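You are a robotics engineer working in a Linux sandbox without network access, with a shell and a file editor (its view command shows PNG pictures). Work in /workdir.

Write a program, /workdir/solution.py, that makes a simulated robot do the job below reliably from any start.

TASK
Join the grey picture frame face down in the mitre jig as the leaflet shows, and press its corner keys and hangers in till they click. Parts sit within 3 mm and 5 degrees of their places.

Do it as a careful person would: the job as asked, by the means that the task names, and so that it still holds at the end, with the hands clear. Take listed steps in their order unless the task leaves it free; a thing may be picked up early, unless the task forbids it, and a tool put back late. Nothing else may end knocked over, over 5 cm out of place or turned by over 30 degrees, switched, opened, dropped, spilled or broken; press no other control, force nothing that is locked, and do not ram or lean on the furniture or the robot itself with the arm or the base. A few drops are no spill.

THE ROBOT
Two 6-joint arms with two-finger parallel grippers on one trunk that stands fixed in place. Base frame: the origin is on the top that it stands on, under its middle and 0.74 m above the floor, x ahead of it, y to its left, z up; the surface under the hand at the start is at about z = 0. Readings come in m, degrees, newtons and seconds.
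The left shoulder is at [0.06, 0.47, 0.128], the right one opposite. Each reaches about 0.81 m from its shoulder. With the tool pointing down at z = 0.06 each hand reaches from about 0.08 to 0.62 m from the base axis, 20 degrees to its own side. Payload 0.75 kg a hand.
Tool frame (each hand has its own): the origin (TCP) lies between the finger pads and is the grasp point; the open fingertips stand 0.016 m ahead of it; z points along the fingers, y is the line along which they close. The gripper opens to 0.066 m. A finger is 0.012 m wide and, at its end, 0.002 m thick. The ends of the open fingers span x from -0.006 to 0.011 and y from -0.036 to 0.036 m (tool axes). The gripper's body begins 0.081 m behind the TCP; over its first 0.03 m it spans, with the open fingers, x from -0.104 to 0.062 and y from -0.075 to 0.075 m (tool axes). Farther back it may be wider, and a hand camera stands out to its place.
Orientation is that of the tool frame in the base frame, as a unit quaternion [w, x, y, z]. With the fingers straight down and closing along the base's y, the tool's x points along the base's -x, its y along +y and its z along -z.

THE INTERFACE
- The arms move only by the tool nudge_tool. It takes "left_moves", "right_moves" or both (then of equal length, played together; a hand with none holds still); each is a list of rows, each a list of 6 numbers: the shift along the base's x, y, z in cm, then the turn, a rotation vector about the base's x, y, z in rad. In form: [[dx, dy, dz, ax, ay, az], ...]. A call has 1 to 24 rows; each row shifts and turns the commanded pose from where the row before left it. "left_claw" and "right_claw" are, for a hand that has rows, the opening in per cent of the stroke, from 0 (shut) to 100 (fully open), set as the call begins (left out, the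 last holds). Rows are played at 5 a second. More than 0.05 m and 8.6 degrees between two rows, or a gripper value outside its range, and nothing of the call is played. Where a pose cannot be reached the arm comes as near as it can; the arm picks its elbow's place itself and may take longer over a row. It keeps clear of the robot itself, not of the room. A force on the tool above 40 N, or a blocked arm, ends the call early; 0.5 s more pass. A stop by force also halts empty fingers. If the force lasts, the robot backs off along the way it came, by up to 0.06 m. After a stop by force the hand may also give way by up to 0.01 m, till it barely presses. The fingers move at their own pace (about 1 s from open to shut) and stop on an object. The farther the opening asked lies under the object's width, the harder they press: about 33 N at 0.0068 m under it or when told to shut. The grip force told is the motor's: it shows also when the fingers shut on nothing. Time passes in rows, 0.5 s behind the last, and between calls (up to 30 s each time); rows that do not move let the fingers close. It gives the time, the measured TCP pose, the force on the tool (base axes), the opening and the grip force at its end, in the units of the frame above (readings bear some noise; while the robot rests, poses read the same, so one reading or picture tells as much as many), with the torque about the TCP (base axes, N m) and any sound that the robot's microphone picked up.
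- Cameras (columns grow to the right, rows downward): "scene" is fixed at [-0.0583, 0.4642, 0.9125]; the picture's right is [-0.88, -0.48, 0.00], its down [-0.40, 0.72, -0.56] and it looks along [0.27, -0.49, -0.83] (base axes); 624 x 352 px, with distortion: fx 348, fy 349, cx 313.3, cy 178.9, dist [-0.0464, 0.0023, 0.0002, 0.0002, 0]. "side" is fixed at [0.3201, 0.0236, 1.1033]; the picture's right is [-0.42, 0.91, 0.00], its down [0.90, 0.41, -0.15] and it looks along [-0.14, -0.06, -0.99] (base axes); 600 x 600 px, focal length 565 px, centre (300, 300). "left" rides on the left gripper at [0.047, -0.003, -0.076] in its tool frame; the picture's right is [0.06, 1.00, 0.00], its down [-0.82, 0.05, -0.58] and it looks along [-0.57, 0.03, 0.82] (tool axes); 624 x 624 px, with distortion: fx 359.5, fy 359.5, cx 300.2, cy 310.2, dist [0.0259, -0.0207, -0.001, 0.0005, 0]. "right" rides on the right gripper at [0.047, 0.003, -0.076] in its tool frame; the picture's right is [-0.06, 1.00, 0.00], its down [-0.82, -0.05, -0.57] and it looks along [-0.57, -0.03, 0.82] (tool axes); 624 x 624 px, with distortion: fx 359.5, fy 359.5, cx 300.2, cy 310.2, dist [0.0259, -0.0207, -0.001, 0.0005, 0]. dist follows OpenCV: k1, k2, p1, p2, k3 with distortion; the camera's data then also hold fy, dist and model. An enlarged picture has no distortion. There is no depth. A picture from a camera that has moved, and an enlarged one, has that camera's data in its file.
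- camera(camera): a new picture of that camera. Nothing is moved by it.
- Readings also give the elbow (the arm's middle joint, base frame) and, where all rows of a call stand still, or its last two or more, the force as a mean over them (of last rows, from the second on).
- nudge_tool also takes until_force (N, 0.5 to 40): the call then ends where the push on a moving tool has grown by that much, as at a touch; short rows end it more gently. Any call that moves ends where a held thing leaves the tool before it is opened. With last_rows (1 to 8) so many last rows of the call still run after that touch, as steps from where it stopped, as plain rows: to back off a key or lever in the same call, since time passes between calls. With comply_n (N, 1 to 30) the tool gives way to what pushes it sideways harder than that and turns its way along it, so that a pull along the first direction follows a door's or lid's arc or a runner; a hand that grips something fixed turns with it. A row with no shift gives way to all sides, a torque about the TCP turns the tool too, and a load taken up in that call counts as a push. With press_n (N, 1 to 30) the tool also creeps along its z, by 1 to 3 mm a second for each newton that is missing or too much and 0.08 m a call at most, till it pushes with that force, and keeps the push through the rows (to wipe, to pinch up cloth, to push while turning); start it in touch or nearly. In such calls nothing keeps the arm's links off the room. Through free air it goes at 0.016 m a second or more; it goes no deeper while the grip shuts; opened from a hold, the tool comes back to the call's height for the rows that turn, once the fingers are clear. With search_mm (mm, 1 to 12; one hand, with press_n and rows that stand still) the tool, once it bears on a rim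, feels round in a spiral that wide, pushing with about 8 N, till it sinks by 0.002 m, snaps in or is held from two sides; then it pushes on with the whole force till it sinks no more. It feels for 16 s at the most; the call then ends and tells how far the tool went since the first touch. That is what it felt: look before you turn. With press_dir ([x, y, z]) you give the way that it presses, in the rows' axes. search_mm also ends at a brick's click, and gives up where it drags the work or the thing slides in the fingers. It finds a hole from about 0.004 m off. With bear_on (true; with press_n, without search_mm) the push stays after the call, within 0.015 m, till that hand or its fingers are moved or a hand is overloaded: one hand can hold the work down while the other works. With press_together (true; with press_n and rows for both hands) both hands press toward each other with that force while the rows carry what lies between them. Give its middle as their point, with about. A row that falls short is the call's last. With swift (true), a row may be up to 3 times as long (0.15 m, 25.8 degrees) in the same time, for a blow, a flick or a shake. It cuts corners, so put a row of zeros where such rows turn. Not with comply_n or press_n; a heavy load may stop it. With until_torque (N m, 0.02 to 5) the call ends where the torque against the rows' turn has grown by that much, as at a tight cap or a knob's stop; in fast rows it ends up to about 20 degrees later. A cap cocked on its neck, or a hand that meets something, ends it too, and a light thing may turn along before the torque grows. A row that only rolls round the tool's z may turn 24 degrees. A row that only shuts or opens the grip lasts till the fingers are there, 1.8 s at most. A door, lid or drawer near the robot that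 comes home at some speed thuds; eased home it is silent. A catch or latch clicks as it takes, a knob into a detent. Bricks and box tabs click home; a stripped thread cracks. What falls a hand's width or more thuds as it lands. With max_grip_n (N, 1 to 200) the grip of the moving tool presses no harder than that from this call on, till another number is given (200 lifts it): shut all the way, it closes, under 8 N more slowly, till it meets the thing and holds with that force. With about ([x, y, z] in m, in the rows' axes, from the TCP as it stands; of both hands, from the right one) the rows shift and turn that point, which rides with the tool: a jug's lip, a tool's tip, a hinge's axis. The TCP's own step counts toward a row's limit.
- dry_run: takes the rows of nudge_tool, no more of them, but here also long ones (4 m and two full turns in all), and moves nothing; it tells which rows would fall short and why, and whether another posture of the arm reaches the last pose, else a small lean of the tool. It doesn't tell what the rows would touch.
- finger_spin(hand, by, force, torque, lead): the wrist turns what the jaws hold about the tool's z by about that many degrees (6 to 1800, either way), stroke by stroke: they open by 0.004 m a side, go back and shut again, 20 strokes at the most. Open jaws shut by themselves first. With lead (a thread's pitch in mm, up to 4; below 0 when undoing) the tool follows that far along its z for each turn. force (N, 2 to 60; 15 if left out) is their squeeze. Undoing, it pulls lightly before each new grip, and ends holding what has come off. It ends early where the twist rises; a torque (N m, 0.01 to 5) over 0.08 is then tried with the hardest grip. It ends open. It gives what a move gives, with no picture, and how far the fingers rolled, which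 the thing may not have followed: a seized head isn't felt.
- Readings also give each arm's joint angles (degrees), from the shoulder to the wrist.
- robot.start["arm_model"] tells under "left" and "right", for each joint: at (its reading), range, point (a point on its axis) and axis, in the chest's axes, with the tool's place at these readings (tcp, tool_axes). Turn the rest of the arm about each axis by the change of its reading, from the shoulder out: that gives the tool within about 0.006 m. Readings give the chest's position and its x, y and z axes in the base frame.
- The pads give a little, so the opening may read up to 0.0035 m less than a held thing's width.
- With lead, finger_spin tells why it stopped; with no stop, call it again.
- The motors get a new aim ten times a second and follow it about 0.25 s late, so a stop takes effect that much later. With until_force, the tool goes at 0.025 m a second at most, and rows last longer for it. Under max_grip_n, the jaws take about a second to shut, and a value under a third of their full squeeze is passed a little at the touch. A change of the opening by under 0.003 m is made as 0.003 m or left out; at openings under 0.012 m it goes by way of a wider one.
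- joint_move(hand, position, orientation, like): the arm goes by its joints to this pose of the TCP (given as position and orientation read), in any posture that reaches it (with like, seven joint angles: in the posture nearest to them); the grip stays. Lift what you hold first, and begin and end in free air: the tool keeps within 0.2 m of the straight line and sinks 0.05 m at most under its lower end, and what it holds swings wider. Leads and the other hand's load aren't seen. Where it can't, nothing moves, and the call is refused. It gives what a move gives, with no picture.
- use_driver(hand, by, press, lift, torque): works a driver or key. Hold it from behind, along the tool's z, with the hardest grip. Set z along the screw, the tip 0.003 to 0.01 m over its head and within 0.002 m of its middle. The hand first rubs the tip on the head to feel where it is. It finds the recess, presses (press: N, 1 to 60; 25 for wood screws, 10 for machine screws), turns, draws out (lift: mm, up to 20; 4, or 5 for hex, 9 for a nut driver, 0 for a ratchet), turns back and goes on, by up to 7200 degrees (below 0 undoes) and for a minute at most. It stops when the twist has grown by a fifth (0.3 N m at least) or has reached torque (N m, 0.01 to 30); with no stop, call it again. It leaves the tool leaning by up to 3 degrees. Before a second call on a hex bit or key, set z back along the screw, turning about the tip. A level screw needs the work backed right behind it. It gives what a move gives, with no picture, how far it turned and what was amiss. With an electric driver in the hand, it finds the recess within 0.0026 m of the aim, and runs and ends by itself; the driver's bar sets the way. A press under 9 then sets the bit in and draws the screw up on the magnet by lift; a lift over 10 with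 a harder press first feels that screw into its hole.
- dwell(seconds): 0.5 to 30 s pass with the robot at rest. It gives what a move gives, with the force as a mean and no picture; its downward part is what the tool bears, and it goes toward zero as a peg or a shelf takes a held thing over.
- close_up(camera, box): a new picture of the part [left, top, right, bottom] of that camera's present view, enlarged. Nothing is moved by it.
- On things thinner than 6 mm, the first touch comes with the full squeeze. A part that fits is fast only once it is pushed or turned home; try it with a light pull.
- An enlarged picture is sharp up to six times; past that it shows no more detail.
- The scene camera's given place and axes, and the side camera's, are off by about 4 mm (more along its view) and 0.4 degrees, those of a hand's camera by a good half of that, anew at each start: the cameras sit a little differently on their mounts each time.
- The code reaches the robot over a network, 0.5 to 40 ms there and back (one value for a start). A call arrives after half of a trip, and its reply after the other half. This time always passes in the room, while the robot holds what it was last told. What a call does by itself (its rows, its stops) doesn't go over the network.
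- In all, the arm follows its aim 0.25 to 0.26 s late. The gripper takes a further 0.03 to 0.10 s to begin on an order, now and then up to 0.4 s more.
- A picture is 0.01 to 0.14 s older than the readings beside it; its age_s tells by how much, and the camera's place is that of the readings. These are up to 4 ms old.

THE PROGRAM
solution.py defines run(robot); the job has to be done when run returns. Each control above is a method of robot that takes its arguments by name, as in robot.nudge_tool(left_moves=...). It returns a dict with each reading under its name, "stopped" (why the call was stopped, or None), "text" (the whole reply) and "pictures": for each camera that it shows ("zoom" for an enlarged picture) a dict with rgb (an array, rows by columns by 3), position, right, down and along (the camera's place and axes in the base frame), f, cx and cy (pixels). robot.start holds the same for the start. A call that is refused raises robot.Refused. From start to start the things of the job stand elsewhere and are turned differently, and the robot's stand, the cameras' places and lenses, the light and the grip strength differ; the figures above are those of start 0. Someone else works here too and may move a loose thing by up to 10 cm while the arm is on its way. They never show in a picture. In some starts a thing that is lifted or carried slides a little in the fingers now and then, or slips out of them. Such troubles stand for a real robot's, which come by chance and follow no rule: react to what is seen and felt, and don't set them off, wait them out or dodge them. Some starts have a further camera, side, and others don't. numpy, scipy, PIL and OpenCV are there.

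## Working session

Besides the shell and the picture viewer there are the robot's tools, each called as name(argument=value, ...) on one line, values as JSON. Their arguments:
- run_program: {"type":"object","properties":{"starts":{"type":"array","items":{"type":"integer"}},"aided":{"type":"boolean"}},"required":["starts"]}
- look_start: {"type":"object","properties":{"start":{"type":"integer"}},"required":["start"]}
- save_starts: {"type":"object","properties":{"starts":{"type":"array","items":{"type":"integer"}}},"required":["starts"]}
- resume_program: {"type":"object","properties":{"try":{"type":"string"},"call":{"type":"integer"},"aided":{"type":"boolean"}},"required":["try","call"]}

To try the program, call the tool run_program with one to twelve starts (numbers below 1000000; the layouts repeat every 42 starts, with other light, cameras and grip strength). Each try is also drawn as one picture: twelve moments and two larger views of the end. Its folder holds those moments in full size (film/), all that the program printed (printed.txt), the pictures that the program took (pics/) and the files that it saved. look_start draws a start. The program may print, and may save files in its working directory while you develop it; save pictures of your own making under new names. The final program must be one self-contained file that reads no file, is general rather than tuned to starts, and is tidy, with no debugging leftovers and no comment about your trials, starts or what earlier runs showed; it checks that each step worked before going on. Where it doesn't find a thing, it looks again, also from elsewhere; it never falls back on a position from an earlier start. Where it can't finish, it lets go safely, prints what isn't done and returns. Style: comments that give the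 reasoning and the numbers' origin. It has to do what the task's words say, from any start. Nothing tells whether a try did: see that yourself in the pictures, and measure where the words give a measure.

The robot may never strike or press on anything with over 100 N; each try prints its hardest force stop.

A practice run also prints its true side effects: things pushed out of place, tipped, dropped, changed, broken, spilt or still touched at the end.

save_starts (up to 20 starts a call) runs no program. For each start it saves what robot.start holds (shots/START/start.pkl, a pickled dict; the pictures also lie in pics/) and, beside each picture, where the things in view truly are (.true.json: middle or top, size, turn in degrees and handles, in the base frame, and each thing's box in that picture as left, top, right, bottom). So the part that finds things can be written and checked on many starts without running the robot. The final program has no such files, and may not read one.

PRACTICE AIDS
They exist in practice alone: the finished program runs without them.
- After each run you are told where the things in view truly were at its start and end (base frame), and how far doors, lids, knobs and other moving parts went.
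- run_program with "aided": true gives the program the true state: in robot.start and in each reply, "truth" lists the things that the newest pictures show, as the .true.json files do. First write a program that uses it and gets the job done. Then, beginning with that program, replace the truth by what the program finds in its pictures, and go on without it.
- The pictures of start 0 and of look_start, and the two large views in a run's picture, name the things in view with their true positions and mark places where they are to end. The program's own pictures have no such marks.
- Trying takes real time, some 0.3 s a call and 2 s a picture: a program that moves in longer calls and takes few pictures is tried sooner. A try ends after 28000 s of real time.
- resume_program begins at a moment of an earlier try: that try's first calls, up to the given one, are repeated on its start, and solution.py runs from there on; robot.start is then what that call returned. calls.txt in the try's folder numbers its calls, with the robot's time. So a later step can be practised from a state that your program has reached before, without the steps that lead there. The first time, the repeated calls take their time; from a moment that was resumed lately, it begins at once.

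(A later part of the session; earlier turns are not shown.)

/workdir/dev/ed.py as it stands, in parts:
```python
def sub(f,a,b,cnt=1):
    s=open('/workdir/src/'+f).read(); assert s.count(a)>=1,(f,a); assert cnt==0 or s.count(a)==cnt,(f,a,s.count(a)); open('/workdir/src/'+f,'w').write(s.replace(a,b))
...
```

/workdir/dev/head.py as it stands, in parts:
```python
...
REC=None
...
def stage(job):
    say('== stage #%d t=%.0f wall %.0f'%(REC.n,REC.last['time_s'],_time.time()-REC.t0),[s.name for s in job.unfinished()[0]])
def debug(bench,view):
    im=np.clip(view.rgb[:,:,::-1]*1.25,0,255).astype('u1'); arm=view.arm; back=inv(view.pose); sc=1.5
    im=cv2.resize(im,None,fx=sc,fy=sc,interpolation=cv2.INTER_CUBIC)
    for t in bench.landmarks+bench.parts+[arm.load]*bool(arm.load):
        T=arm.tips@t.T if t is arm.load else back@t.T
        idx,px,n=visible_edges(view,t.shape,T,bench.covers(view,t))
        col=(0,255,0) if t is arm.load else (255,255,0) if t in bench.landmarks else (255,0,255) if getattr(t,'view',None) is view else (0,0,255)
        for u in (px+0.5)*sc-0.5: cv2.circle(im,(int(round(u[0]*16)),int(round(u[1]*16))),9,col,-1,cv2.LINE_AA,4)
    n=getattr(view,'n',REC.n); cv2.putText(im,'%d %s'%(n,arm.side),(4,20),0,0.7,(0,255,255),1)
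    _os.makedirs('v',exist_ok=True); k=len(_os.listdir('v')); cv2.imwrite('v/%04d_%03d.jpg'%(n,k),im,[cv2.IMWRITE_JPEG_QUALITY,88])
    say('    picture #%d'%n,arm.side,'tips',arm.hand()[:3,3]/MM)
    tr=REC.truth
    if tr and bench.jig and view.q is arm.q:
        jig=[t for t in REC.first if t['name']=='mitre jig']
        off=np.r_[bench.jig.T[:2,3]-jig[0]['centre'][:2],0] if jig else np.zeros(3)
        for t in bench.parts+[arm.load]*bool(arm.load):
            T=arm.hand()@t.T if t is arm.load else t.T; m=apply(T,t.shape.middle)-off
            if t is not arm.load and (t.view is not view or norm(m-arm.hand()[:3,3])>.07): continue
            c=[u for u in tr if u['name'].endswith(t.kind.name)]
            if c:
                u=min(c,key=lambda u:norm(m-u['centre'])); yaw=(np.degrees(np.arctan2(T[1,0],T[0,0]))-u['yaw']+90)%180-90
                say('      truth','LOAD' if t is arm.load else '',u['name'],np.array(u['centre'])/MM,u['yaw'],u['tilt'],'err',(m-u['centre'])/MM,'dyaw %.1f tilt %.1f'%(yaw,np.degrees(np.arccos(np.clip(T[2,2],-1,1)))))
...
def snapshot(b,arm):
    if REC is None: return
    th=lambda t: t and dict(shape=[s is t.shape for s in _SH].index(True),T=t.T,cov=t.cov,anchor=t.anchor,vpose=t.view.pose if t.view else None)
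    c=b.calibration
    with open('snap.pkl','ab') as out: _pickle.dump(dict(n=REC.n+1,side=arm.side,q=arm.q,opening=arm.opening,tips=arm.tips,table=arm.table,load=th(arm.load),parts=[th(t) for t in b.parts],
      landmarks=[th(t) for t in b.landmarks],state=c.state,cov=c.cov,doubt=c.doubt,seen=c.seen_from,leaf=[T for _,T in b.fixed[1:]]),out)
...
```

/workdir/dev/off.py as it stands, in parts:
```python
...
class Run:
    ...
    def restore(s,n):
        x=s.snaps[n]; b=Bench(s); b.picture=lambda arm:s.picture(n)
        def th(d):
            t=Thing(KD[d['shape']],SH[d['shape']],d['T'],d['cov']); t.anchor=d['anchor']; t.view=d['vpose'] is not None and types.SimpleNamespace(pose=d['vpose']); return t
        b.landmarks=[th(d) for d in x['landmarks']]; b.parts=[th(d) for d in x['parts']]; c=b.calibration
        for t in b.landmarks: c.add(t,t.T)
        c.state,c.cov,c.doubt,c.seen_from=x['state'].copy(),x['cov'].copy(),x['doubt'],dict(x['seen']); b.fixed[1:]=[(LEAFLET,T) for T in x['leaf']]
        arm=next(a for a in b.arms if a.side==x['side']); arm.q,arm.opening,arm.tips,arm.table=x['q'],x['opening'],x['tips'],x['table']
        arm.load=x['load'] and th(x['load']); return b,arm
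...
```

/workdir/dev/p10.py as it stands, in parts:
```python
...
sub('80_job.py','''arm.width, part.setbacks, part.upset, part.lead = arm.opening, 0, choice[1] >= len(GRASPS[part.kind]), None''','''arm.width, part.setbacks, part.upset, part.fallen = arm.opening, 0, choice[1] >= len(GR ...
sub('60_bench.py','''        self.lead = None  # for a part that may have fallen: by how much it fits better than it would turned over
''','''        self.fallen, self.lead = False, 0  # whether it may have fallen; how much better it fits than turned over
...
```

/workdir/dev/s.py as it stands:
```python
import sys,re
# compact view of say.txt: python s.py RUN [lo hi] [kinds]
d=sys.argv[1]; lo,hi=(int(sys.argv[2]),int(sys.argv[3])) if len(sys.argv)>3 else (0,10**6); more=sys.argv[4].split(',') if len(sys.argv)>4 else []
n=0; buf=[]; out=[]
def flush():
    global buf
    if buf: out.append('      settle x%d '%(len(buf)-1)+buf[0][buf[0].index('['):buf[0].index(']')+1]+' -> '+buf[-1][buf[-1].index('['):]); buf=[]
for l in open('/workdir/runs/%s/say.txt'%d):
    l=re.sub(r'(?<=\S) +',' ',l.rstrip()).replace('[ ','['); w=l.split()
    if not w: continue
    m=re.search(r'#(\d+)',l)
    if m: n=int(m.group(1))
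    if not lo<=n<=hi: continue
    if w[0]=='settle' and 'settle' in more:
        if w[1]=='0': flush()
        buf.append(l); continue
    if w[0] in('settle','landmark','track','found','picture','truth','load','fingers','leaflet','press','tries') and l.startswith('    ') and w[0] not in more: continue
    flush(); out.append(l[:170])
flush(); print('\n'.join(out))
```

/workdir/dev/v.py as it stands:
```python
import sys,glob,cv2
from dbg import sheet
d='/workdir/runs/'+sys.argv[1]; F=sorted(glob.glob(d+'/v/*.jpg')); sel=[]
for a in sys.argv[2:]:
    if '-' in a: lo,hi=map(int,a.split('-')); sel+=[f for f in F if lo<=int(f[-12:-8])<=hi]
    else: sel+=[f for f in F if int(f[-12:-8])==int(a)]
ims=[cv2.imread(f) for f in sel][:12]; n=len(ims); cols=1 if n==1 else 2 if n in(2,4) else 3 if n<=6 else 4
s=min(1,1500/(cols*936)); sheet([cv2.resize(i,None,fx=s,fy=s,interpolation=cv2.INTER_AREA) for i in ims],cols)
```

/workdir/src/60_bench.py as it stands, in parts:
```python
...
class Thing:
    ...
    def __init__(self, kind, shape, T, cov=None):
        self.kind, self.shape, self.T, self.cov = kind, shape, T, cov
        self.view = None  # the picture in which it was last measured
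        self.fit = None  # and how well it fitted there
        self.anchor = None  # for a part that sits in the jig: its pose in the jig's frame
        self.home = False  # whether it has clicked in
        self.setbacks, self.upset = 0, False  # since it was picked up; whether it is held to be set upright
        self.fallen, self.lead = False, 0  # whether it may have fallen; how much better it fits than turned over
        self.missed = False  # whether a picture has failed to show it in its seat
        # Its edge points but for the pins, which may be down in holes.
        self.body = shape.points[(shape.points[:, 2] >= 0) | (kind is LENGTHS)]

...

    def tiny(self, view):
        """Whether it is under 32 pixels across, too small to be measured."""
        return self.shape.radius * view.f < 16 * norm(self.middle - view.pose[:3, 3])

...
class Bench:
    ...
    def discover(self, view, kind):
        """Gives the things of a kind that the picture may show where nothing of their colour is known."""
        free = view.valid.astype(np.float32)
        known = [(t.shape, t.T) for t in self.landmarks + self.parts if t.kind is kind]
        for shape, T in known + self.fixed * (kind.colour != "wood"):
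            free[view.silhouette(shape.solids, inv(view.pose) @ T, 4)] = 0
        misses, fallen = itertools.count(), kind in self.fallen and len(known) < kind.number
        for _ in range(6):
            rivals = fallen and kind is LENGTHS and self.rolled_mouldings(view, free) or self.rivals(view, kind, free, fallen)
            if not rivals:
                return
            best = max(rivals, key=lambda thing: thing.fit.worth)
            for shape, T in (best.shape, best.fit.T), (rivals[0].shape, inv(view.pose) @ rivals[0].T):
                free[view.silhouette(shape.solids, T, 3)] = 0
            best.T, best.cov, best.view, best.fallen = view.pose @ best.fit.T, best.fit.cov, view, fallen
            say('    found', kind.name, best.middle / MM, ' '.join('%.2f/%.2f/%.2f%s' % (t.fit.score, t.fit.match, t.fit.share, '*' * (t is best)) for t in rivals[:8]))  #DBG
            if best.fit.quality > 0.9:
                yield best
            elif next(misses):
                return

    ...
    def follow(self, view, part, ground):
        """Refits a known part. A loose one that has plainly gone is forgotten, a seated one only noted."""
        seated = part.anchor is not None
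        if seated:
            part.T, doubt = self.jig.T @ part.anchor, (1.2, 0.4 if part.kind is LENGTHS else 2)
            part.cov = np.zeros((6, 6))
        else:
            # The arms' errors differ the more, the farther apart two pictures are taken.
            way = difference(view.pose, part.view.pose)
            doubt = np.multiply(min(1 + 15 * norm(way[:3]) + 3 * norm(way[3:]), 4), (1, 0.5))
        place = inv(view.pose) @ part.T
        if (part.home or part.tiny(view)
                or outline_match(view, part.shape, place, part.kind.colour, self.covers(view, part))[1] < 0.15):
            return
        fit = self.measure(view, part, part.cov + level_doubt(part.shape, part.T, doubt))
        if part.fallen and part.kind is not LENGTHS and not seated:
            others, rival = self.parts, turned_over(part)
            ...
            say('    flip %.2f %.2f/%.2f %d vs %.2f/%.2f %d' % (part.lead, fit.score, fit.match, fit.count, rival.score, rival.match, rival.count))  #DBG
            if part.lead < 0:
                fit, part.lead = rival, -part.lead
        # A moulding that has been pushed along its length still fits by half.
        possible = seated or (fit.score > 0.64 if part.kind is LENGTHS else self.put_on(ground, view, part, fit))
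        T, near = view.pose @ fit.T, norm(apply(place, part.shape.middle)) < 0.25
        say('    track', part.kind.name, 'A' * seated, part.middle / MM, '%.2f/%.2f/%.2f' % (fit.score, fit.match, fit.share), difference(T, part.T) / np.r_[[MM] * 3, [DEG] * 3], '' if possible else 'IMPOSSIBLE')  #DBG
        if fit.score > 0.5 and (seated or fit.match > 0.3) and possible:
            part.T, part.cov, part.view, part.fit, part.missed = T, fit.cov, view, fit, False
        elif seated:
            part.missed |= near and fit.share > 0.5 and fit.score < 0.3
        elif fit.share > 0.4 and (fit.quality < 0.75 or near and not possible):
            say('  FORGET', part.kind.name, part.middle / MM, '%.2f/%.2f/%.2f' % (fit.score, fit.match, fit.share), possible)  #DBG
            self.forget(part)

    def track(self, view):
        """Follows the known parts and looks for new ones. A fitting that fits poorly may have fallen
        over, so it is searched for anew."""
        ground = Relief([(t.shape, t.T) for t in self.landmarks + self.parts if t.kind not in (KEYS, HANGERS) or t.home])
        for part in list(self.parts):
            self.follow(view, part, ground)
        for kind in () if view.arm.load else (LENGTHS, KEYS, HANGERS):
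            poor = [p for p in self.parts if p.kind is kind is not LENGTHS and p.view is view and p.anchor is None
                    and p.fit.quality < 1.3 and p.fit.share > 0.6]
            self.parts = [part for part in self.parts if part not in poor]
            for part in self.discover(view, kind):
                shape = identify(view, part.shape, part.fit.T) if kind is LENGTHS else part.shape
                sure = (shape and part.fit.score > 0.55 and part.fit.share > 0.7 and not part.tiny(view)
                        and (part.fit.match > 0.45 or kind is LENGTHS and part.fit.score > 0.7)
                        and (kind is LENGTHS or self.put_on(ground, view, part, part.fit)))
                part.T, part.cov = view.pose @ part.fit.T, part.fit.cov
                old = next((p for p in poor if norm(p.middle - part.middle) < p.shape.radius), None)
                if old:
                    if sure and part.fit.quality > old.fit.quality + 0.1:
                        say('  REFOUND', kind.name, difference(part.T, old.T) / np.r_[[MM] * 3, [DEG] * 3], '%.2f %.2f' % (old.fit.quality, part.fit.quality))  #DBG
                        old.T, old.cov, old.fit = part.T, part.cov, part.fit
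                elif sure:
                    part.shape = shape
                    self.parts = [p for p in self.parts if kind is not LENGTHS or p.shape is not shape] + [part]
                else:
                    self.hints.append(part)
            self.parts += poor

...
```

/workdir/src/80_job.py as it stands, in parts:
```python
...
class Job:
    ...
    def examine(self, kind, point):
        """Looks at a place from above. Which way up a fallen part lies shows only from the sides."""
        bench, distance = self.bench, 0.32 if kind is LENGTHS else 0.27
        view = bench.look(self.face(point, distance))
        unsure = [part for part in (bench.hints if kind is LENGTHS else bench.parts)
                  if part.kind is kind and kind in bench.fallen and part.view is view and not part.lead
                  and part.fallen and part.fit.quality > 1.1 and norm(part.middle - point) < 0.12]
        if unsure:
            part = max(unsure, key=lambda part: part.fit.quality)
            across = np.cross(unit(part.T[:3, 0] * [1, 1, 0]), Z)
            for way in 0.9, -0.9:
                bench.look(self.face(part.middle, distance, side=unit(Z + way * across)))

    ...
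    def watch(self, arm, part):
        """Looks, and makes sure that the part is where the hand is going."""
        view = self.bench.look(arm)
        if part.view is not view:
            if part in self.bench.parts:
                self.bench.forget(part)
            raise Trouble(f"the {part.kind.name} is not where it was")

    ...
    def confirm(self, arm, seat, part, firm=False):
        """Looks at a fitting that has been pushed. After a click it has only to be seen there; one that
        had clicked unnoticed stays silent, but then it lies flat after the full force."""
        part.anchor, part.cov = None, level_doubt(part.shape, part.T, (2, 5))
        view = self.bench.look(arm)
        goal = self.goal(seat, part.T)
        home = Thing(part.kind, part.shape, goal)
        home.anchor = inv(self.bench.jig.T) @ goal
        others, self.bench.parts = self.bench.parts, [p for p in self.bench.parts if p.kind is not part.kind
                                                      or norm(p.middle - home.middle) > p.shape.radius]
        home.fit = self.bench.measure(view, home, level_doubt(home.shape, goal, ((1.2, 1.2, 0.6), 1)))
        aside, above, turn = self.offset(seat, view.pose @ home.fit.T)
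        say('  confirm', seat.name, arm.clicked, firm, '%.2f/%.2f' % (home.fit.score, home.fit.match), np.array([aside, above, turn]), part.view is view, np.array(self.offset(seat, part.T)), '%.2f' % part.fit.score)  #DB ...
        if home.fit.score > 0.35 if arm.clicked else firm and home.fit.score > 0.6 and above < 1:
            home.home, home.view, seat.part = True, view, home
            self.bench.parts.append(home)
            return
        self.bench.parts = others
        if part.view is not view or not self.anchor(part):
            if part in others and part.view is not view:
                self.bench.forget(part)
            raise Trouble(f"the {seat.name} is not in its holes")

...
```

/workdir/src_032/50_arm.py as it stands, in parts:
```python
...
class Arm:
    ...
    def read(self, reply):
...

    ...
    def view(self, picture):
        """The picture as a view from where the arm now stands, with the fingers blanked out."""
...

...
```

```bash
cd /workdir; for s in 42 48 50 54 58 61; do echo "--- $s"; tail -3 runs/034_start$s/printed.txt | cut -c1-200; grep "== stage" runs/034_start$s/say.txt | cut -c1-70 | tail -3; grep -c picture runs/034_start$s/say.txt; done; dmesg 2>/dev/null | tail -5; for s in 42 48 50; do echo "--- $s"; python dev/s.py 034_start$s | grep -v "^  pick\|^  gripped\|^  laid\|^  to \|released True" | cut -c1-150 | head -60; done
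```

```text
--- 42
Setback: let go on purpose
Setback: let go on purpose
Setback: the corner key is not where it was
== stage #229 t=386 wall 594 ['far right corner key', 'far left corner
== stage #244 t=411 wall 627 ['far right corner key', 'far left corner
== stage #247 t=420 wall 646 ['far right corner key', 'far left corner
77
--- 48
Setback: let go on purpose
Setback: let go on purpose
Setback: let go on purpose
== stage #225 t=404 wall 597 ['near right corner key', 'far right corn
== stage #251 t=457 wall 697 ['near right corner key', 'far right corn
== stage #265 t=480 wall 742 ['far right corner key', 'far left corner
75
--- 50
Setback: let go on purpose
Setback: let go on purpose
== stage #45 t=91 wall 188 ['plain long moulding']
== stage #60 t=113 wall 212 ['plain long moulding']
== stage #152 t=465 wall 715 ['plain long moulding']
52
--- 54
Setback: no hand can take the moulding as it lies
Setback: let go on purpose
Setback: let go on purpose
== stage #208 t=388 wall 563 ['near right corner key', 'far right corn
== stage #223 t=410 wall 585 ['near right corner key', 'far right corn
== stage #250 t=491 wall 711 ['near right corner key', 'far right corn
71
--- 58
Setback: the corner key is not where it was
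Setback: let go on purpose
Setback: let go on purpose
== stage #234 t=390 wall 562 ['far right corner key', 'far left corner
== stage #251 t=412 wall 583 ['far right corner key', 'far left corner
== stage #279 t=494 wall 715 ['far right corner key', 'far left corner
74
--- 61
Setback: the moulding is not where it was
Setback: the right arm was stopped in row 5 (right hand): the held thing left the tool; the commanded pose is now the measured one
Setback: the corner key is not where it was
== stage #242 t=468 wall 675 ['near right corner key', 'far right corn
== stage #267 t=502 wall 721 ['far right corner key', 'far left corner
== stage #269 t=507 wall 731 ['far right corner key', 'far left corner
81
--- 42
== stage #18 t=30 wall 146 ['drilled long moulding']
  FORGET moulding [298.5 368.5 16.5] 0.63/0.14/0.47 False
== stage #46 t=92 wall 197 ['plain long moulding']
  hunt moulding [298.5 368.5 16.5] 5
GREMLIN moulding #63 [273.4 62.4 56.9] opening 0.0 [([0.295, 0.12, 0.041], 2)]
TROUBLE let go on purpose
== stage #63 t=123 wall 234 ['plain long moulding']
  hunt moulding [274.5 61.1 10.0] 2
== stage #88 t=161 wall 303 ['drilled short moulding']
== stage #113 t=197 wall 352 ['plain short moulding']
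GREMLIN moulding #128 [356.0 247.5 44.6] opening 0.0 [([0.336, 0.314, 0.016], 0)]
TROUBLE let go on purpose
== stage #129 t=220 wall 376 ['plain short moulding']
  hunt moulding [355.0 247.3 10.1] 4
  released False [290.3 -45.6 24.3]
== stage #149 t=251 wall 422 ['plain short moulding']
== stage #175 t=295 wall 472 ['near right corner key', 'far right corner key', 'far left corner key', 'near left corner key']
GREMLIN corner key #191 [277.1 -174.7 70.8] opening 0.0 [([0.287, -0.185, 0.015], 42)]
TROUBLE let go on purpose
== stage #191 t=317 wall 494 ['near right corner key', 'far right corner key', 'far left corner key', 'near left corner key']
  hunt corner key [262.9 -170.3 19.6] 3
    flip 0.66 0.79/0.72 208 vs 0.63/0.67 265
    flip 1.52 0.78/0.85 214 vs 0.58/0.79 253
    flip -0.03 0.00/0.00 0 vs 0.54/0.62 60
    flip 0.97 0.41/0.51 81 vs 0.00/0.00 0
      #224 {'heard': 'snap'} stopped in row 4 (right hand): it sank and bears again, or is held from two sides; the commanded pose is now the measured
  seek [0.3 0.6 -7.1] [0.2 -0.3 5.2] True
    flip 1.94 0.41/0.51 80 vs 0.00/0.00 0
  inserted [1.9 2.0 1.6]
    flip -0.19 0.42/0.59 58 vs 0.87/0.94 53
  confirm near right corner key True False 0.90/0.83 [0.1 0.2 2.3] True [0.3 1.0 2.5] 0.90
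== stage #229 t=386 wall 594 ['far right corner key', 'far left corner key', 'near left corner key']
GREMLIN corner key #243 [416.0 -202.1 51.1] opening 0.0 [([0.451, -0.138, 0.009], 180)]
TROUBLE let go on purpose
== stage #244 t=411 wall 627 ['far right corner key', 'far left corner key', 'near left corner key']
  FORGET corner key [447.3 -227.2 8.9] 0.17/0.00/0.82 True
TROUBLE the corner key is not where it was
== stage #247 t=420 wall 646 ['far right corner key', 'far left corner key', 'near left corner key']
    flip -2.75 0.00/0.00 0 vs 0.58/0.85 150
    flip 2.31 0.57/0.84 157 vs 0.78/0.80 133
  seek [-2.2 11.4 -6.3] [-11.4 -13.8 12.6] False
    flip 4.42 0.50/0.71 148 vs 0.00/0.00 0
  inserted [11.5 0.0 1.0]
    flip 6.72 0.52/0.73 153 vs 0.00/0.00 0
    flip 9.70 0.59/0.85 161 vs 0.00/0.00 0
  seek [4.3 12.1 -7.3] [-13.5 -10.3 11.5] False
    flip 10.86 0.55/0.42 96 vs 0.00/0.00 0
  inserted [14.2 0.2 1.3]
    flip 12.07 0.56/0.43 98 vs 0.00/0.00 0
--- 48
  REFOUND corner key [8.4 1.0 -16.4 13.0 -11.7 3.0] 1.13 1.46
== stage #18 t=30 wall 143 ['drilled long moulding']
== stage #44 t=92 wall 195 ['plain long moulding']
GREMLIN moulding #58 [281.9 72.4 59.2] opening 0.0 [([0.308, 0.142, 0.041], 2)]
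TROUBLE let go on purpose
== stage #58 t=115 wall 225 ['plain long moulding']
  hunt moulding [282.3 72.0 10.0] 4
  REFOUND hanger [1.3 3.6 6.4 64.2 3.3 8.3] 1.09 1.35
GREMLIN moulding #79 [209.7 -30.2 53.0] opening 0.0 [([0.232, -0.013, 0.036], 1)]
TROUBLE let go on purpose
== stage #80 t=177 wall 316 ['plain long moulding']
  hunt moulding [209.9 -31.1 10.0] 5
== stage #108 t=220 wall 375 ['drilled short moulding']
GREMLIN moulding #122 [293.0 116.0 61.5] opening 0.0 [([0.308, 0.129, 0.023], 5)]
TROUBLE let go on purpose
== stage #122 t=248 wall 405 ['drilled short moulding']
  hunt moulding [303.9 141.9 41.8] 5
== stage #147 t=279 wall 449 ['plain short moulding']
  released False [286.4 -50.9 24.3]
== stage #167 t=308 wall 479 ['plain short moulding']
== stage #192 t=348 wall 533 ['near right corner key', 'far right corner key', 'far left corner key', 'near left corner key']
GREMLIN corner key #211 [228.4 -140.1 68.2] opening 0.0 [([0.221, -0.199, 0.009], 7)]
TROUBLE let go on purpose
== stage #211 t=384 wall 574 ['near right corner key', 'far right corner key', 'far left corner key', 'near left corner key']
GREMLIN corner key #225 [306.4 -207.8 60.8] opening 0.0 [([0.341, -0.237, 0.021], 21)]
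TROUBLE let go on purpose
== stage #225 t=404 wall 597 ['near right corner key', 'far right corner key', 'far left corner key', 'near left corner key']
  FORGET corner key [390.8 -309.7 15.2] 0.26/0.00/0.60 True
  FORGET corner key [390.8 -309.7 15.2] 0.24/0.00/0.80 True
    flip 1.40 0.85/0.48 191 vs 0.55/0.38 244
    flip 1.90 0.72/0.48 145 vs 0.63/0.42 171
    flip 2.35 0.67/0.54 179 vs 0.49/0.57 218
    flip 3.94 0.67/0.45 136 vs 0.38/0.28 157
      #246 {} stopped in row 4 (right hand): it sank and bears again, or is held from two sides; the commanded pose is now the measured one
  seek [1.0 -0.0 -7.6] [-0.6 -0.8 4.5] False
    flip 5.83 0.65/0.49 97 vs 0.39/0.14 118
  inserted [1.1 1.4 7.1]
    flip 6.18 0.66/0.58 171 vs 0.50/0.61 213
  confirm near right corner key False False 0.79/0.85 [1.4 2.2 2.7] True [1.8 2.9 2.6] 0.81
== stage #251 t=457 wall 697 ['near right corner key', 'far right corner key', 'far left corner key', 'near left corner key']
  press near right corner key right 4 0.1
  FORGET hanger [317.0 -204.7 12.2] 0.59/0.78/0.42 False
    flip 6.55 0.66/0.60 110 vs 0.50/0.61 147
      #263 {} stopped in row 3 (right hand): the force on the tool passed its limit at 44 N (the readings are from after the stop); the commanded pose
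    flip 7.24 0.90/0.62 112 vs 0.68/0.57 148
  confirm near right corner key False True 0.85/0.92 [0.8 -1.2 1.2] True [0.7 -1.0 1.4] 0.85
== stage #265 t=480 wall 742 ['far right corner key', 'far left corner key', 'near left corner key']
  FORGET corner key [404.9 -420.3 12.2] 0.17/0.00/0.65 True
    flip 7.53 0.84/0.86 127 vs 0.65/0.87 190
    flip 8.57 0.88/0.82 114 vs 0.52/0.81 149
--- 50
== stage #18 t=29 wall 139 ['drilled long moulding']
== stage #45 t=91 wall 188 ['plain long moulding']
GREMLIN moulding #60 [281.5 73.4 60.0] opening 0.0 [([0.301, 0.138, 0.041], 2)]
TROUBLE let go on purpose
== stage #60 t=113 wall 212 ['plain long moulding']
  hunt moulding [281.7 73.2 10.0] 3
  FORGET moulding [230.0 190.6 16.2] 0.51/0.21/1.00 False
  hunt moulding [324.1 121.2 41.4] 11
  hunt moulding [230.3 192.5 16.3] 9
  hunt moulding [288.9 405.4 16.8] 7
  hunt moulding [230.2 192.0 16.7] 7
  hunt moulding [325.4 315.1 13.3] 5
  hunt moulding [288.7 259.2 15.8] 5
  hunt moulding [580.8 -548.9 16.3] 4
  hunt moulding [617.0 -455.7 -7.3] 3
  hunt moulding [164.1 198.5 23.9] 2
  hunt moulding [278.4 400.5 15.4] 2
  FORGET moulding [301.8 142.4 38.8] 0.66/0.01/0.42 True
  hunt moulding [289.1 140.1 36.0] 5
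  hunt moulding [578.0 -549.7 13.2] 5
  hunt moulding [286.7 102.1 78.4] 4
  hunt moulding [334.6 404.8 30.2] 4
  hunt moulding [643.3 -481.4 18.9] 3
  hunt moulding [540.0 -509.4 5.8] 1
GREMLIN moulding #151 [212.4 -30.1 54.4] opening 0.0 [([0.264, 0.026, 0.032], 6)]
TROUBLE let go on purpose
== stage #152 t=465 wall 715 ['plain long moulding']
  hunt moulding [212.5 -27.8 10.0] 9
```

```bash
cd /workdir/dev; cat > p11.py <<'E'
from ed import *
import re
sub('60_bench.py',"self.view = None  # the picture in which it was last measured","self.camera = None  # the pose of the camera that last measured it")
sub('60_bench.py',"part.view.pose","part.camera")
sub('60_bench.py',"best.T, best.cov, best.view, best.fallen = view.pose @ best.fit.T, best.fit.cov, view, fallen","best.T, best.cov, best.camera, best.fallen = view.pose @ best.fit.T, best.fit.cov, view.pose, fallen")
sub('60_bench.py',"part.T, part.cov, part.view, part.fit, part.missed = T, fit.cov, view, fit, False","part.T, part.cov, part.camera, part.fit, part.missed = T, fit.cov, view.pose, fit, False")
sub('60_bench.py',"p.view is view and","p.seen_in(view) and")
sub('60_bench.py','''    def tiny(self, view):''','''    def seen_in(self, view):
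        return self.camera is view.pose

    def tiny(self, view):''')
s=open('/workdir/src/80_job.py').read()
s=s.replace('part.view is not view','not part.seen_in(view)').replace('part.view is view','part.seen_in(view)').replace('home.home, home.view, seat.part = True, view, home','home.home, seat.part = True, home')
open('/workdir/src/80_job.py','w').write(s)
s=open('head.py').read()
s=s.replace("getattr(t,'view',None) is view","t.seen_in(view)").replace("t.view is not view","not t.seen_in(view)").replace("vpose=t.view.pose if t.view else None","vpose=t.camera,home=t.home,fallen=t.fallen")
s=s.replace("wall %.0f'%(REC.n,REC.last['time_s'],_time.time()-REC.t0)","wall %.0f %dMB'%(REC.n,REC.last['time_s'],_time.time()-REC.t0,__import__('resource').getrusage(0).ru_maxrss/1024)")
s=s.replace("leaf=[T","fallen=[k.name for k in b.fallen],leaf=[T")
open('head.py','w').write(s)
s=open('off.py').read()
s=s.replace("t.view=d['vpose'] is not None and types.SimpleNamespace(pose=d['vpose'])","t.camera=d['vpose']; t.home=d.get('home',False); t.fallen=d.get('fallen',False)")
s=s.replace("        arm=next(a","        b.fallen={k for k in KD if k.name in x.get('fallen',())}\n        arm=next(a")
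open('off.py','w').write(s)
E
python p11.py; grep -n "\.view\b" ../src/* | grep -v "arm.view(" ; python s.py 034_start50 60 100 found,picture | grep -v "corner key\|hanger" | cut -c1-190; python v.py 034_start50 61-75
```

```text
GREMLIN moulding #60 [281.5 73.4 60.0] opening 0.0 [([0.301, 0.138, 0.041], 2)]
TROUBLE let go on purpose
== stage #60 t=113 wall 212 ['plain long moulding']
  hunt moulding [281.7 73.2 10.0] 3
    found moulding [324.1 121.2 41.4] 0.67/0.02/0.56 0.76/0.65/0.68 0.76/0.68/0.88* 0.57/0.06/0.90 0.64/0.02/0.50 0.84/0.52/0.52
    found moulding [643.3 -481.4 18.9] 0.23/0.09/1.00 0.25/-0.05/1.00 0.22/0.09/1.00 0.23/0.29/1.00 0.41/0.52/1.00* 0.21/0.08/1.00
    found moulding [580.8 -548.9 16.3] 0.25/0.10/1.00 0.46/0.39/1.00 0.58/0.52/1.00* 0.48/0.18/1.00 0.69/0.19/1.00 0.36/0.23/1.00
    found moulding [617.0 -455.7 -7.3] 0.22/0.05/1.00 0.22/0.11/1.00 0.54/0.29/1.00 0.45/0.26/1.00 0.77/0.30/1.00* 0.18/0.04/1.00
    picture #62 left tips [265.6 111.6 223.5]
  FORGET moulding [230.0 190.6 16.2] 0.51/0.21/1.00 False
    found moulding [307.1 146.0 32.5] 0.83/0.35/0.89* 0.47/0.34/0.82 0.75/0.26/0.94 0.38/0.43/0.85 0.38/0.24/0.70 0.56/0.34/0.87
    found moulding [230.4 194.3 13.8] 0.48/0.14/1.00 0.28/0.15/1.00 0.37/0.29/0.92 0.30/0.21/0.67 0.53/0.22/1.00* 0.36/0.12/1.00
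    found moulding [579.2 206.2 -0.4] 0.56/0.00/0.55 0.64/-0.00/0.53 0.81/-0.00/0.55* 0.61/-0.00/0.50 0.59/-0.00/0.56 0.54/-0.00/0.54
    picture #65 right tips [247.5 -6.9 203.8]
    found moulding [289.1 140.1 36.0] 0.75/0.58/0.99 0.70/0.27/1.00 0.55/0.35/1.00 0.70/0.70/1.00* 0.43/0.63/0.90 0.72/0.38/0.81
    found moulding [229.0 191.9 14.1] 0.72/0.27/1.00* 0.51/0.25/1.00 0.48/0.20/1.00 0.55/0.33/1.00 0.37/0.33/1.00 0.56/0.24/1.00
    picture #68 left tips [360.6 210.4 236.4]
  hunt moulding [324.1 121.2 41.4] 11
    found moulding [300.6 140.5 40.0] 0.92/0.63/1.00 0.92/0.64/1.00 0.91/0.64/1.00*
    found moulding [230.3 192.5 16.3] 0.77/0.54/0.77* 0.43/0.31/0.86 0.43/0.35/0.87 0.34/0.29/0.86 0.54/0.47/1.00 0.32/0.19/1.00
    picture #70 left tips [310.6 131.3 262.0]
  hunt moulding [230.3 192.5 16.3] 9
    found moulding [230.2 192.0 16.7] 0.89/0.73/0.80* 0.32/0.23/1.00 0.43/0.37/0.98 0.32/0.22/1.00 0.43/0.37/0.98 0.31/0.22/0.98
    picture #72 left tips [214.5 190.1 234.7]
    found moulding [251.2 153.0 52.5] 0.50/0.56/0.83* 0.19/0.11/1.00 0.23/0.08/0.92 0.53/0.43/0.87 0.44/0.19/0.90 0.67/0.20/0.60
    picture #75 right tips [178.7 43.1 167.5]
    found moulding [536.4 -535.4 4.9] 0.39/0.26/0.81 0.54/0.19/1.00* 0.38/0.34/0.83 0.27/0.16/1.00 0.37/0.12/1.00 0.34/0.06/0.89
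    found moulding [230.6 192.7 16.0] 0.80/0.24/0.79* 0.32/0.13/0.96 0.35/0.27/0.83 0.32/0.09/0.75 0.36/0.34/0.84 0.28/0.05/0.79
    found moulding [264.3 165.9 41.3] 0.32/0.02/0.79 0.68/0.34/0.74 0.38/0.29/0.82 0.55/0.23/0.65 0.35/0.18/0.96 0.62/0.57/0.70*
    found moulding [366.8 -626.2 12.1] 0.59/-0.24/1.00 0.26/-0.05/1.00 0.28/-0.06/1.00 0.43/-0.24/1.00 0.41/0.19/1.00 0.56/0.22/1.00*
    picture #79 left tips [212.6 328.2 188.7]
  hunt moulding [288.9 405.4 16.8] 7
    found moulding [278.4 400.3 15.4] 0.91/0.81/1.00 0.91/0.81/1.00 0.91/0.81/1.00* 0.91/0.81/1.00 0.65/0.07/1.00
    picture #81 left tips [287.3 388.1 231.9]
  hunt moulding [230.2 192.0 16.7] 7
    found moulding [230.2 192.2 16.1] 0.83/0.68/0.82*
    picture #83 left tips [210.1 227.2 232.6]
  hunt moulding [325.4 315.1 13.3] 5
    found moulding [278.4 400.5 15.4] 0.79/0.39/0.92* 0.66/0.48/0.91 0.52/0.22/0.93 0.42/0.03/0.56 0.55/0.62/0.90 0.77/0.40/0.90
    picture #85 left tips [342.7 317.6 229.3]
    found moulding [278.3 400.1 15.6] 0.77/0.25/1.00 0.77/0.25/1.00 0.74/0.30/1.00 0.77/0.25/1.00 0.75/0.30/1.00*
    found moulding [587.0 -522.5 3.9] 0.49/0.28/1.00 0.53/0.28/1.00 0.41/0.40/1.00* 0.37/0.38/1.00 0.45/0.32/1.00 0.48/0.30/1.00
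    found moulding [382.1 -645.8 -12.7] 0.28/-0.05/1.00 0.26/-0.05/1.00 0.58/-0.23/1.00 0.57/-0.23/1.00*
    picture #87 left tips [254.3 492.3 212.8]
    picture #90 left tips [271.3 304.4 210.1]
  hunt moulding [288.7 259.2 15.8] 5
    picture #93 left tips [282.3 244.7 233.7]
  hunt moulding [580.8 -548.9 16.3] 4
    found moulding [631.2 -423.9 11.9] 0.16/0.12/0.82 0.16/0.08/1.00 0.31/0.37/0.87* 0.17/0.23/1.00 0.19/0.27/0.89 0.16/0.05/1.00
    found moulding [656.0 -500.7 14.7] 0.15/0.03/0.74 0.16/0.11/1.00* 0.11/0.02/1.00 0.10/0.01/0.74 0.09/0.07/1.00 0.09/0.06/1.00
    picture #96 right tips [530.6 -553.8 228.3]
  hunt moulding [617.0 -455.7 -7.3] 3
    found moulding [593.9 -492.7 42.4] 0.15/0.07/1.00 0.13/0.07/0.98 0.21/0.18/1.00 0.22/0.19/1.00 0.19/0.20/1.00* 0.16/0.08/1.00
    found moulding [578.3 -455.7 12.6] 0.10/0.13/0.86 0.12/0.17/0.59 0.10/0.12/0.63 0.13/0.11/0.65 0.11/0.05/0.59 0.13/0.22/0.82*
    picture #98 right tips [569.7 -465.0 208.0]
  hunt moulding [164.1 198.5 23.9] 2
    found moulding [229.6 192.6 17.7] 0.91/0.72/0.74* 0.36/0.21/1.00 0.44/0.21/1.00 0.34/0.21/1.00 0.44/0.22/1.00 0.33/0.21/1.00
```

View /workdir/dev/m.png

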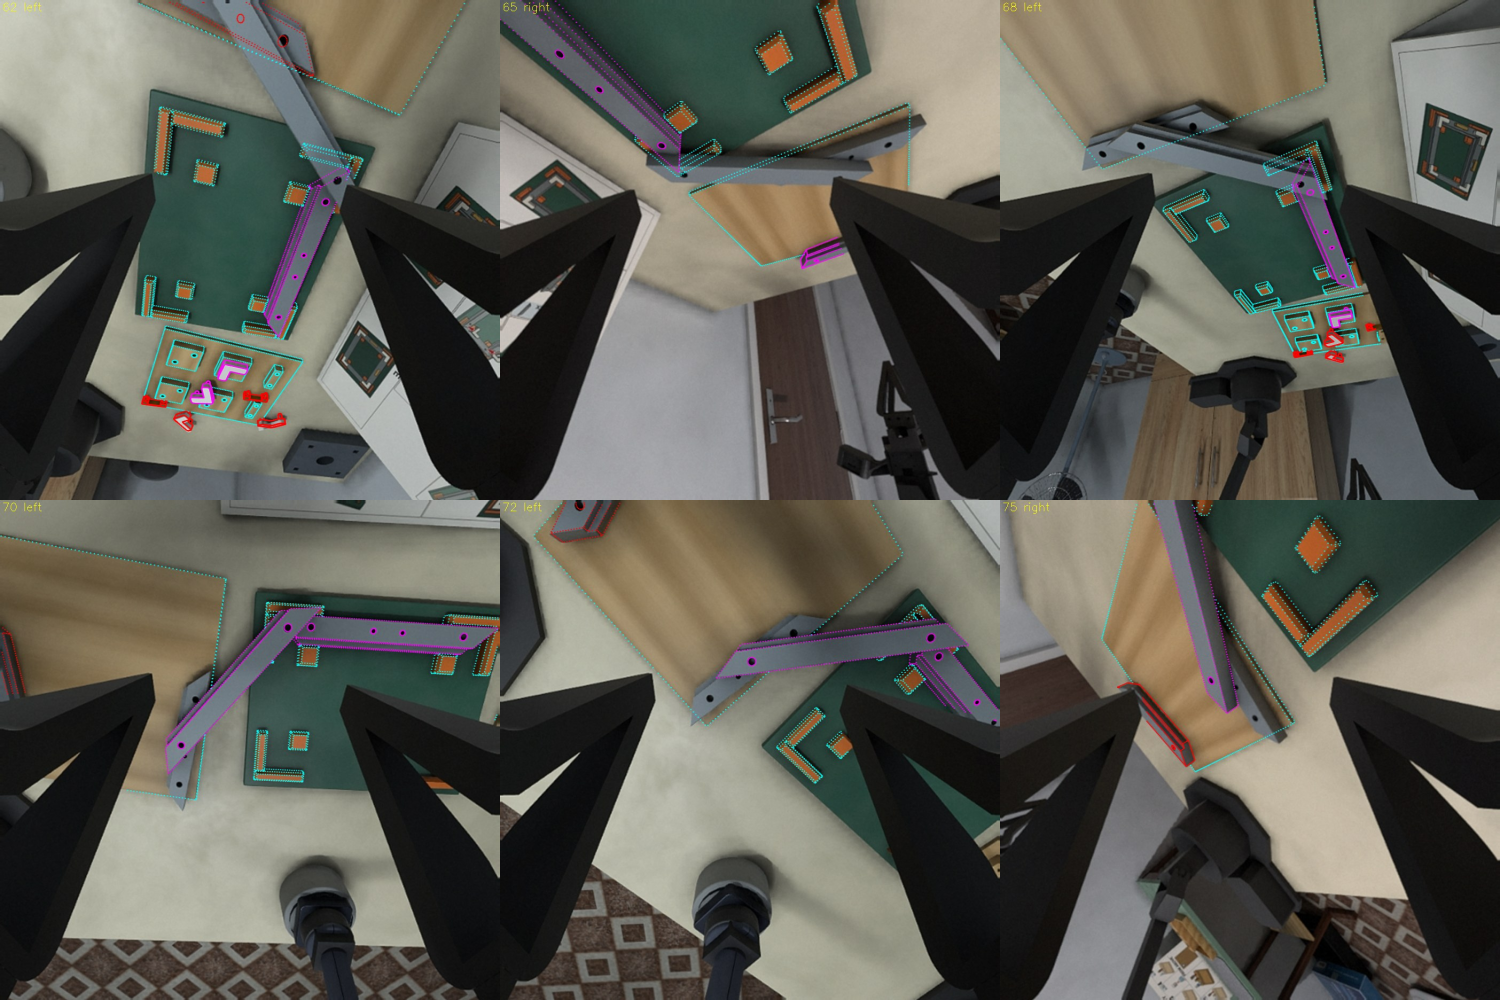

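```bash
cd /workdir/dev; python s.py 034_start45 61 85 found,picture | grep -v "corner key\|hanger" | cut -c1-150;  python s.py 034_start45 148 200 found,picture,truth,load | grep -v "corner key\|hanger" | cut -c1-150; python v.py 034_start45 62-80 160-169
```

```text
== stage #61 t=153 wall 275 ['drilled long moulding']
  hunt moulding [296.5 273.4 28.5] 7
    found moulding [429.5 -4.1 34.4] 0.64/0.58/0.15* 0.63/0.55/0.12 0.53/0.52/0.19 0.32/0.13/0.19 0.62/0.30/0.20 0.53/0.10/0.19
    picture #63 left tips [306.8 281.2 248.8]
  hunt moulding [365.7 -86.3 10.0] 7
    found moulding [410.5 -46.8 48.0] 0.75/0.77/0.56 0.88/0.72/0.57* 0.87/0.73/0.57 0.48/0.49/0.63 0.71/0.75/0.86 0.83/0.79/0.93
    picture #66 right tips [325.8 -129.5 219.4]
    found moulding [431.3 -45.4 12.0] 0.44/0.40/0.74 0.61/0.55/0.98* 0.49/0.53/0.76 0.42/0.47/0.71 0.44/0.46/0.96 0.60/0.44/0.78
    picture #69 left tips [290.0 23.2 214.7]
    found moulding [416.1 -53.5 31.9] 0.47/0.29/0.96 0.66/0.41/1.00 0.72/0.48/1.00* 0.61/0.37/0.77 0.66/0.38/1.00 0.54/0.35/0.90
    picture #72 right tips [455.7 -153.3 232.5]
  hunt moulding [410.5 -46.8 48.0] 9
    found moulding [411.7 -60.8 26.9] 0.76/0.83/0.84 0.86/0.93/0.75* 0.75/0.87/0.81 0.59/0.94/0.81 0.72/0.87/0.96 0.75/0.88/0.92
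    picture #74 right tips [367.4 -90.9 265.9]
    found moulding [402.6 -22.4 47.1] 0.55/0.59/0.81 0.46/0.77/0.98 0.50/0.77/0.95 0.66/0.72/1.00* 0.51/0.46/0.95 0.42/0.48/0.78
    found moulding [610.9 -514.4 -8.0] 0.45/0.51/0.21 0.57/0.50/0.73* 0.54/0.38/0.76 0.50/0.51/0.25 0.39/0.35/0.23 0.49/0.46/0.40
    picture #78 left tips [267.3 -18.7 186.8]
    found moulding [418.7 -30.1 27.4] 0.70/0.41/0.98 0.59/0.30/1.00 0.65/0.30/0.84 0.46/0.41/0.97 0.64/0.83/0.88* 0.73/0.50/1.00
    picture #81 right tips [428.0 -163.6 218.8]
  hunt moulding [411.7 -60.8 26.9] 11
    found moulding [412.8 -59.9 27.2] 0.68/0.86/0.92 0.80/0.92/0.91 0.81/0.93/0.91* 0.46/0.84/0.91 0.71/0.87/0.98 0.71/0.83/1.00
    found moulding [603.1 -533.6 15.4] 0.35/0.28/0.30 0.34/0.26/0.37 0.37/0.50/0.36 0.38/0.57/0.36* 0.29/0.18/0.34 0.44/0.30/0.25
    picture #83 right tips [382.0 -107.5 243.6]
    found moulding [420.6 -31.6 26.9] 0.82/0.79/0.96 0.79/0.76/1.00 0.79/0.76/1.00 0.61/0.75/0.98 0.79/0.89/1.00* 0.83/0.81/1.00
    found moulding [581.3 -586.7 1.7] 0.26/0.10/0.67 0.22/0.09/0.95 0.26/0.10/0.68 0.24/0.11/0.91 0.23/0.04/0.88 0.28/0.16/0.61*
    found moulding [548.4 -473.9 3.9] 0.29/0.09/0.62 0.27/0.08/0.87 0.30/0.11/0.63 0.34/0.28/0.63 0.61/0.21/0.63* 0.27/0.11/0.87
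    picture #85 right tips [412.0 -68.9 245.0]
    found moulding [422.1 -44.3 22.3] 0.43/0.47/0.81 0.44/0.46/0.78 0.49/0.49/0.76 0.43/0.43/0.71 0.49/0.46/0.75* 0.57/0.33/0.74
    found moulding [597.6 -514.3 12.1] 0.44/0.35/1.00 0.36/0.35/1.00 0.25/0.13/0.68 0.50/0.36/1.00* 0.26/0.09/0.84 0.32/0.28/1.00
    found moulding [530.4 -572.0 11.1] 0.24/0.02/0.86 0.33/0.04/0.72* 0.25/0.09/0.87 0.23/0.07/1.00 0.28/0.03/0.83 0.21/-0.02/1.00
    picture #148 left tips [299.7 11.8 229.6]
  pick moulding [417.2 -38.9 22.8] cost 13.5 1 70 0
    picture #151 right tips [406.7 -58.1 65.3]
      truth drilled long moulding [417.0 -39.0 28.0] 73.0 88 err [-3.2 -9.5 1.4] dyaw -0.3 tilt 89.3
  pick moulding [414.4 -49.0 29.4] cost 11.7 1 70 0
    picture #154 right tips [409.3 -67.6 50.9]
      truth drilled long moulding [417.0 -39.0 28.0] 73.0 88 err [-0.1 -2.3 -1.2] dyaw -0.7 tilt 86.8
  gripped 19.2
    load 0.87 189 [1.9 0.5 0.2 0.3 0.1 -0.8]
    picture #161 right tips [408.6 -62.1 50.7]
      truth LOAD drilled long moulding [416.0 -39.0 55.0] 73.0 88 err [-1.2 -1.8 -5.8] dyaw -0.6 tilt 87.3
  to rest [136.6 -219.6 24.0] [35.2 35.2 84.9] hand z [0.7 0.1 -0.7] x -0.1
    load 0.70 190 [0.9 -5.7 0.3 -1.8 0.4 -3.4]
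  FORGET moulding [351.3 354.4 25.1] 0.69/0.01/0.58 True
    picture #164 right tips [133.1 -243.5 48.3]
      truth LOAD drilled long moulding [136.0 -222.0 46.0] 86.0 45 err [1.0 1.9 -1.1] dyaw 1.3 tilt 43.3
== stage #169 t=591 wall 2873 ['drilled long moulding']
  hunt moulding [412.8 -59.9 27.2] 17
    found moulding [127.9 -229.3 2.3] 0.71/0.45/0.59 0.71/0.47/0.48 0.69/0.78/0.58* 0.68/0.45/0.50 0.71/0.46/0.80 0.70/0.47/0.61
    picture #171 right tips [367.5 -108.6 235.1]
  hunt moulding [400.2 -76.9 55.6] 9
    found moulding [347.6 370.4 9.9] 0.86/0.40/1.00 0.86/0.41/1.00 0.86/0.63/0.69*
    picture #173 right tips [355.9 -111.4 269.9]
  hunt moulding [130.1 -220.5 17.3] 9
    found moulding [142.7 -222.0 13.2] 0.82/0.83/1.00* 0.79/0.80/0.96 0.53/0.84/1.00 0.79/0.80/0.96 0.79/0.80/1.00 0.83/0.81/1.00
    picture #175 right tips [123.6 -217.0 243.6]
    found moulding [144.6 -222.4 14.6] 0.67/0.38/1.00 0.71/0.37/1.00 0.69/0.36/1.00 0.71/0.45/1.00* 0.69/0.36/1.00 0.67/0.38/1.00 0.71/0.37/1.00 0.67/
    picture #177 right tips [248.2 -222.7 207.5]
    found moulding [612.6 -516.9 5.0] 0.28/0.02/1.00 0.40/0.53/0.64 0.39/0.56/0.92 0.51/0.53/0.70* 0.36/0.57/0.61 0.24/0.02/0.85
    picture #180 right tips [38.3 -218.3 212.4]
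  hunt moulding [347.6 370.4 9.9] 8
    found moulding [347.9 360.4 16.5] 0.88/0.78/1.00* 0.88/0.78/1.00 0.88/0.76/1.00 0.88/0.78/1.00 0.88/0.76/1.00
    picture #183 left tips [345.1 357.9 228.2]
  pick moulding [143.6 -222.1 12.7] cost inf 0 0 0
TROUBLE no hand can take the moulding as it lies
== stage #183 t=632 wall 2910 ['drilled long moulding']
  hunt moulding [142.7 -222.0 13.2] 5
    found moulding [142.7 -222.0 13.0] 0.86/0.85/1.00* 0.77/0.79/1.00 0.66/0.86/1.00 0.77/0.79/1.00 0.81/0.85/1.00 0.84/0.86/1.00
    found moulding [559.3 -460.9 9.3] 0.51/0.14/0.61 0.56/0.22/0.62 0.47/0.39/0.60* 0.52/0.20/0.54 0.33/0.20/0.43 0.47/0.14/0.54
    picture #186 right tips [151.6 -227.3 230.9]
    found moulding [134.7 -221.7 -3.0] 0.69/0.42/1.00* 0.57/0.31/1.00 0.60/0.36/1.00 0.48/0.40/1.00 0.60/0.37/1.00 0.67/0.39/1.00
    picture #189 right tips [221.6 -289.7 211.7]
    found moulding [152.5 -232.1 -10.6] 0.60/0.65/1.00* 0.40/0.19/1.00 0.69/0.55/1.00 0.53/0.65/1.00 0.46/0.66/1.00 0.64/0.51/1.00
    picture #191 right tips [60.9 -287.0 211.2]
  hunt moulding [142.7 -222.0 13.0] 6
    found moulding [142.8 -222.1 13.3] 0.83/0.85/1.00* 0.80/0.81/1.00 0.64/0.86/1.00 0.80/0.81/1.00 0.80/0.84/1.00 0.83/0.86/1.00
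    picture #193 right tips [145.6 -217.1 231.8]
    found moulding [133.8 -189.6 -4.1] 0.66/0.40/1.00 0.66/0.37/0.94 0.66/0.40/1.00 0.63/0.36/0.99 0.63/0.36/0.99 0.67/0.37/0.94 0.62/0.38/0.98 0.66/0
    found moulding [132.2 -240.3 7.2] 0.53/0.28/1.00 0.72/0.47/1.00 0.63/0.86/1.00* 0.78/-0.04/1.00 0.64/0.41/1.00 0.51/0.36/1.00
    picture #195 right tips [241.3 -185.6 208.3]
    found moulding [132.0 -215.8 30.2] 0.50/0.56/1.00 0.65/0.59/1.00 0.71/0.52/1.00 0.48/0.64/1.00 0.62/0.66/1.00* 0.71/0.56/1.00
    found moulding [549.6 -510.2 5.3] 0.28/0.06/1.00 0.28/0.07/1.00 0.23/0.06/0.96 0.25/0.07/1.00 0.27/0.18/1.00* 0.26/0.07/0.93
    found moulding [587.3 -587.9 9.4] 0.28/0.21/1.00 0.23/0.07/1.00 0.25/0.00/1.00 0.47/0.54/1.00* 0.24/0.06/0.99 0.39/0.43/1.00
    found moulding [566.6 -461.9 8.8] 0.32/0.12/0.48 0.28/0.15/0.42 0.27/0.30/0.43 0.50/0.17/0.49 0.55/0.22/0.56* 0.28/0.36/0.43
    picture #197 right tips [41.7 -280.7 204.6]
  hunt moulding [402.6 -22.4 47.1] 4
    picture #199 right tips [360.7 -67.7 254.9]
  hunt moulding [612.6 -516.9 5.0] 3
    found moulding [589.8 -503.9 10.2] 0.22/0.15/1.00 0.21/0.11/1.00 0.24/0.18/1.00 0.23/0.10/1.00 0.21/0.08/1.00 0.38/0.30/1.00*
    found moulding [486.6 -553.5 20.1] 0.19/0.04/1.00 0.20/0.03/1.00 0.24/0.16/0.91 0.23/0.01/1.00 0.33/0.30/0.59 0.35/0.34/0.65*
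```

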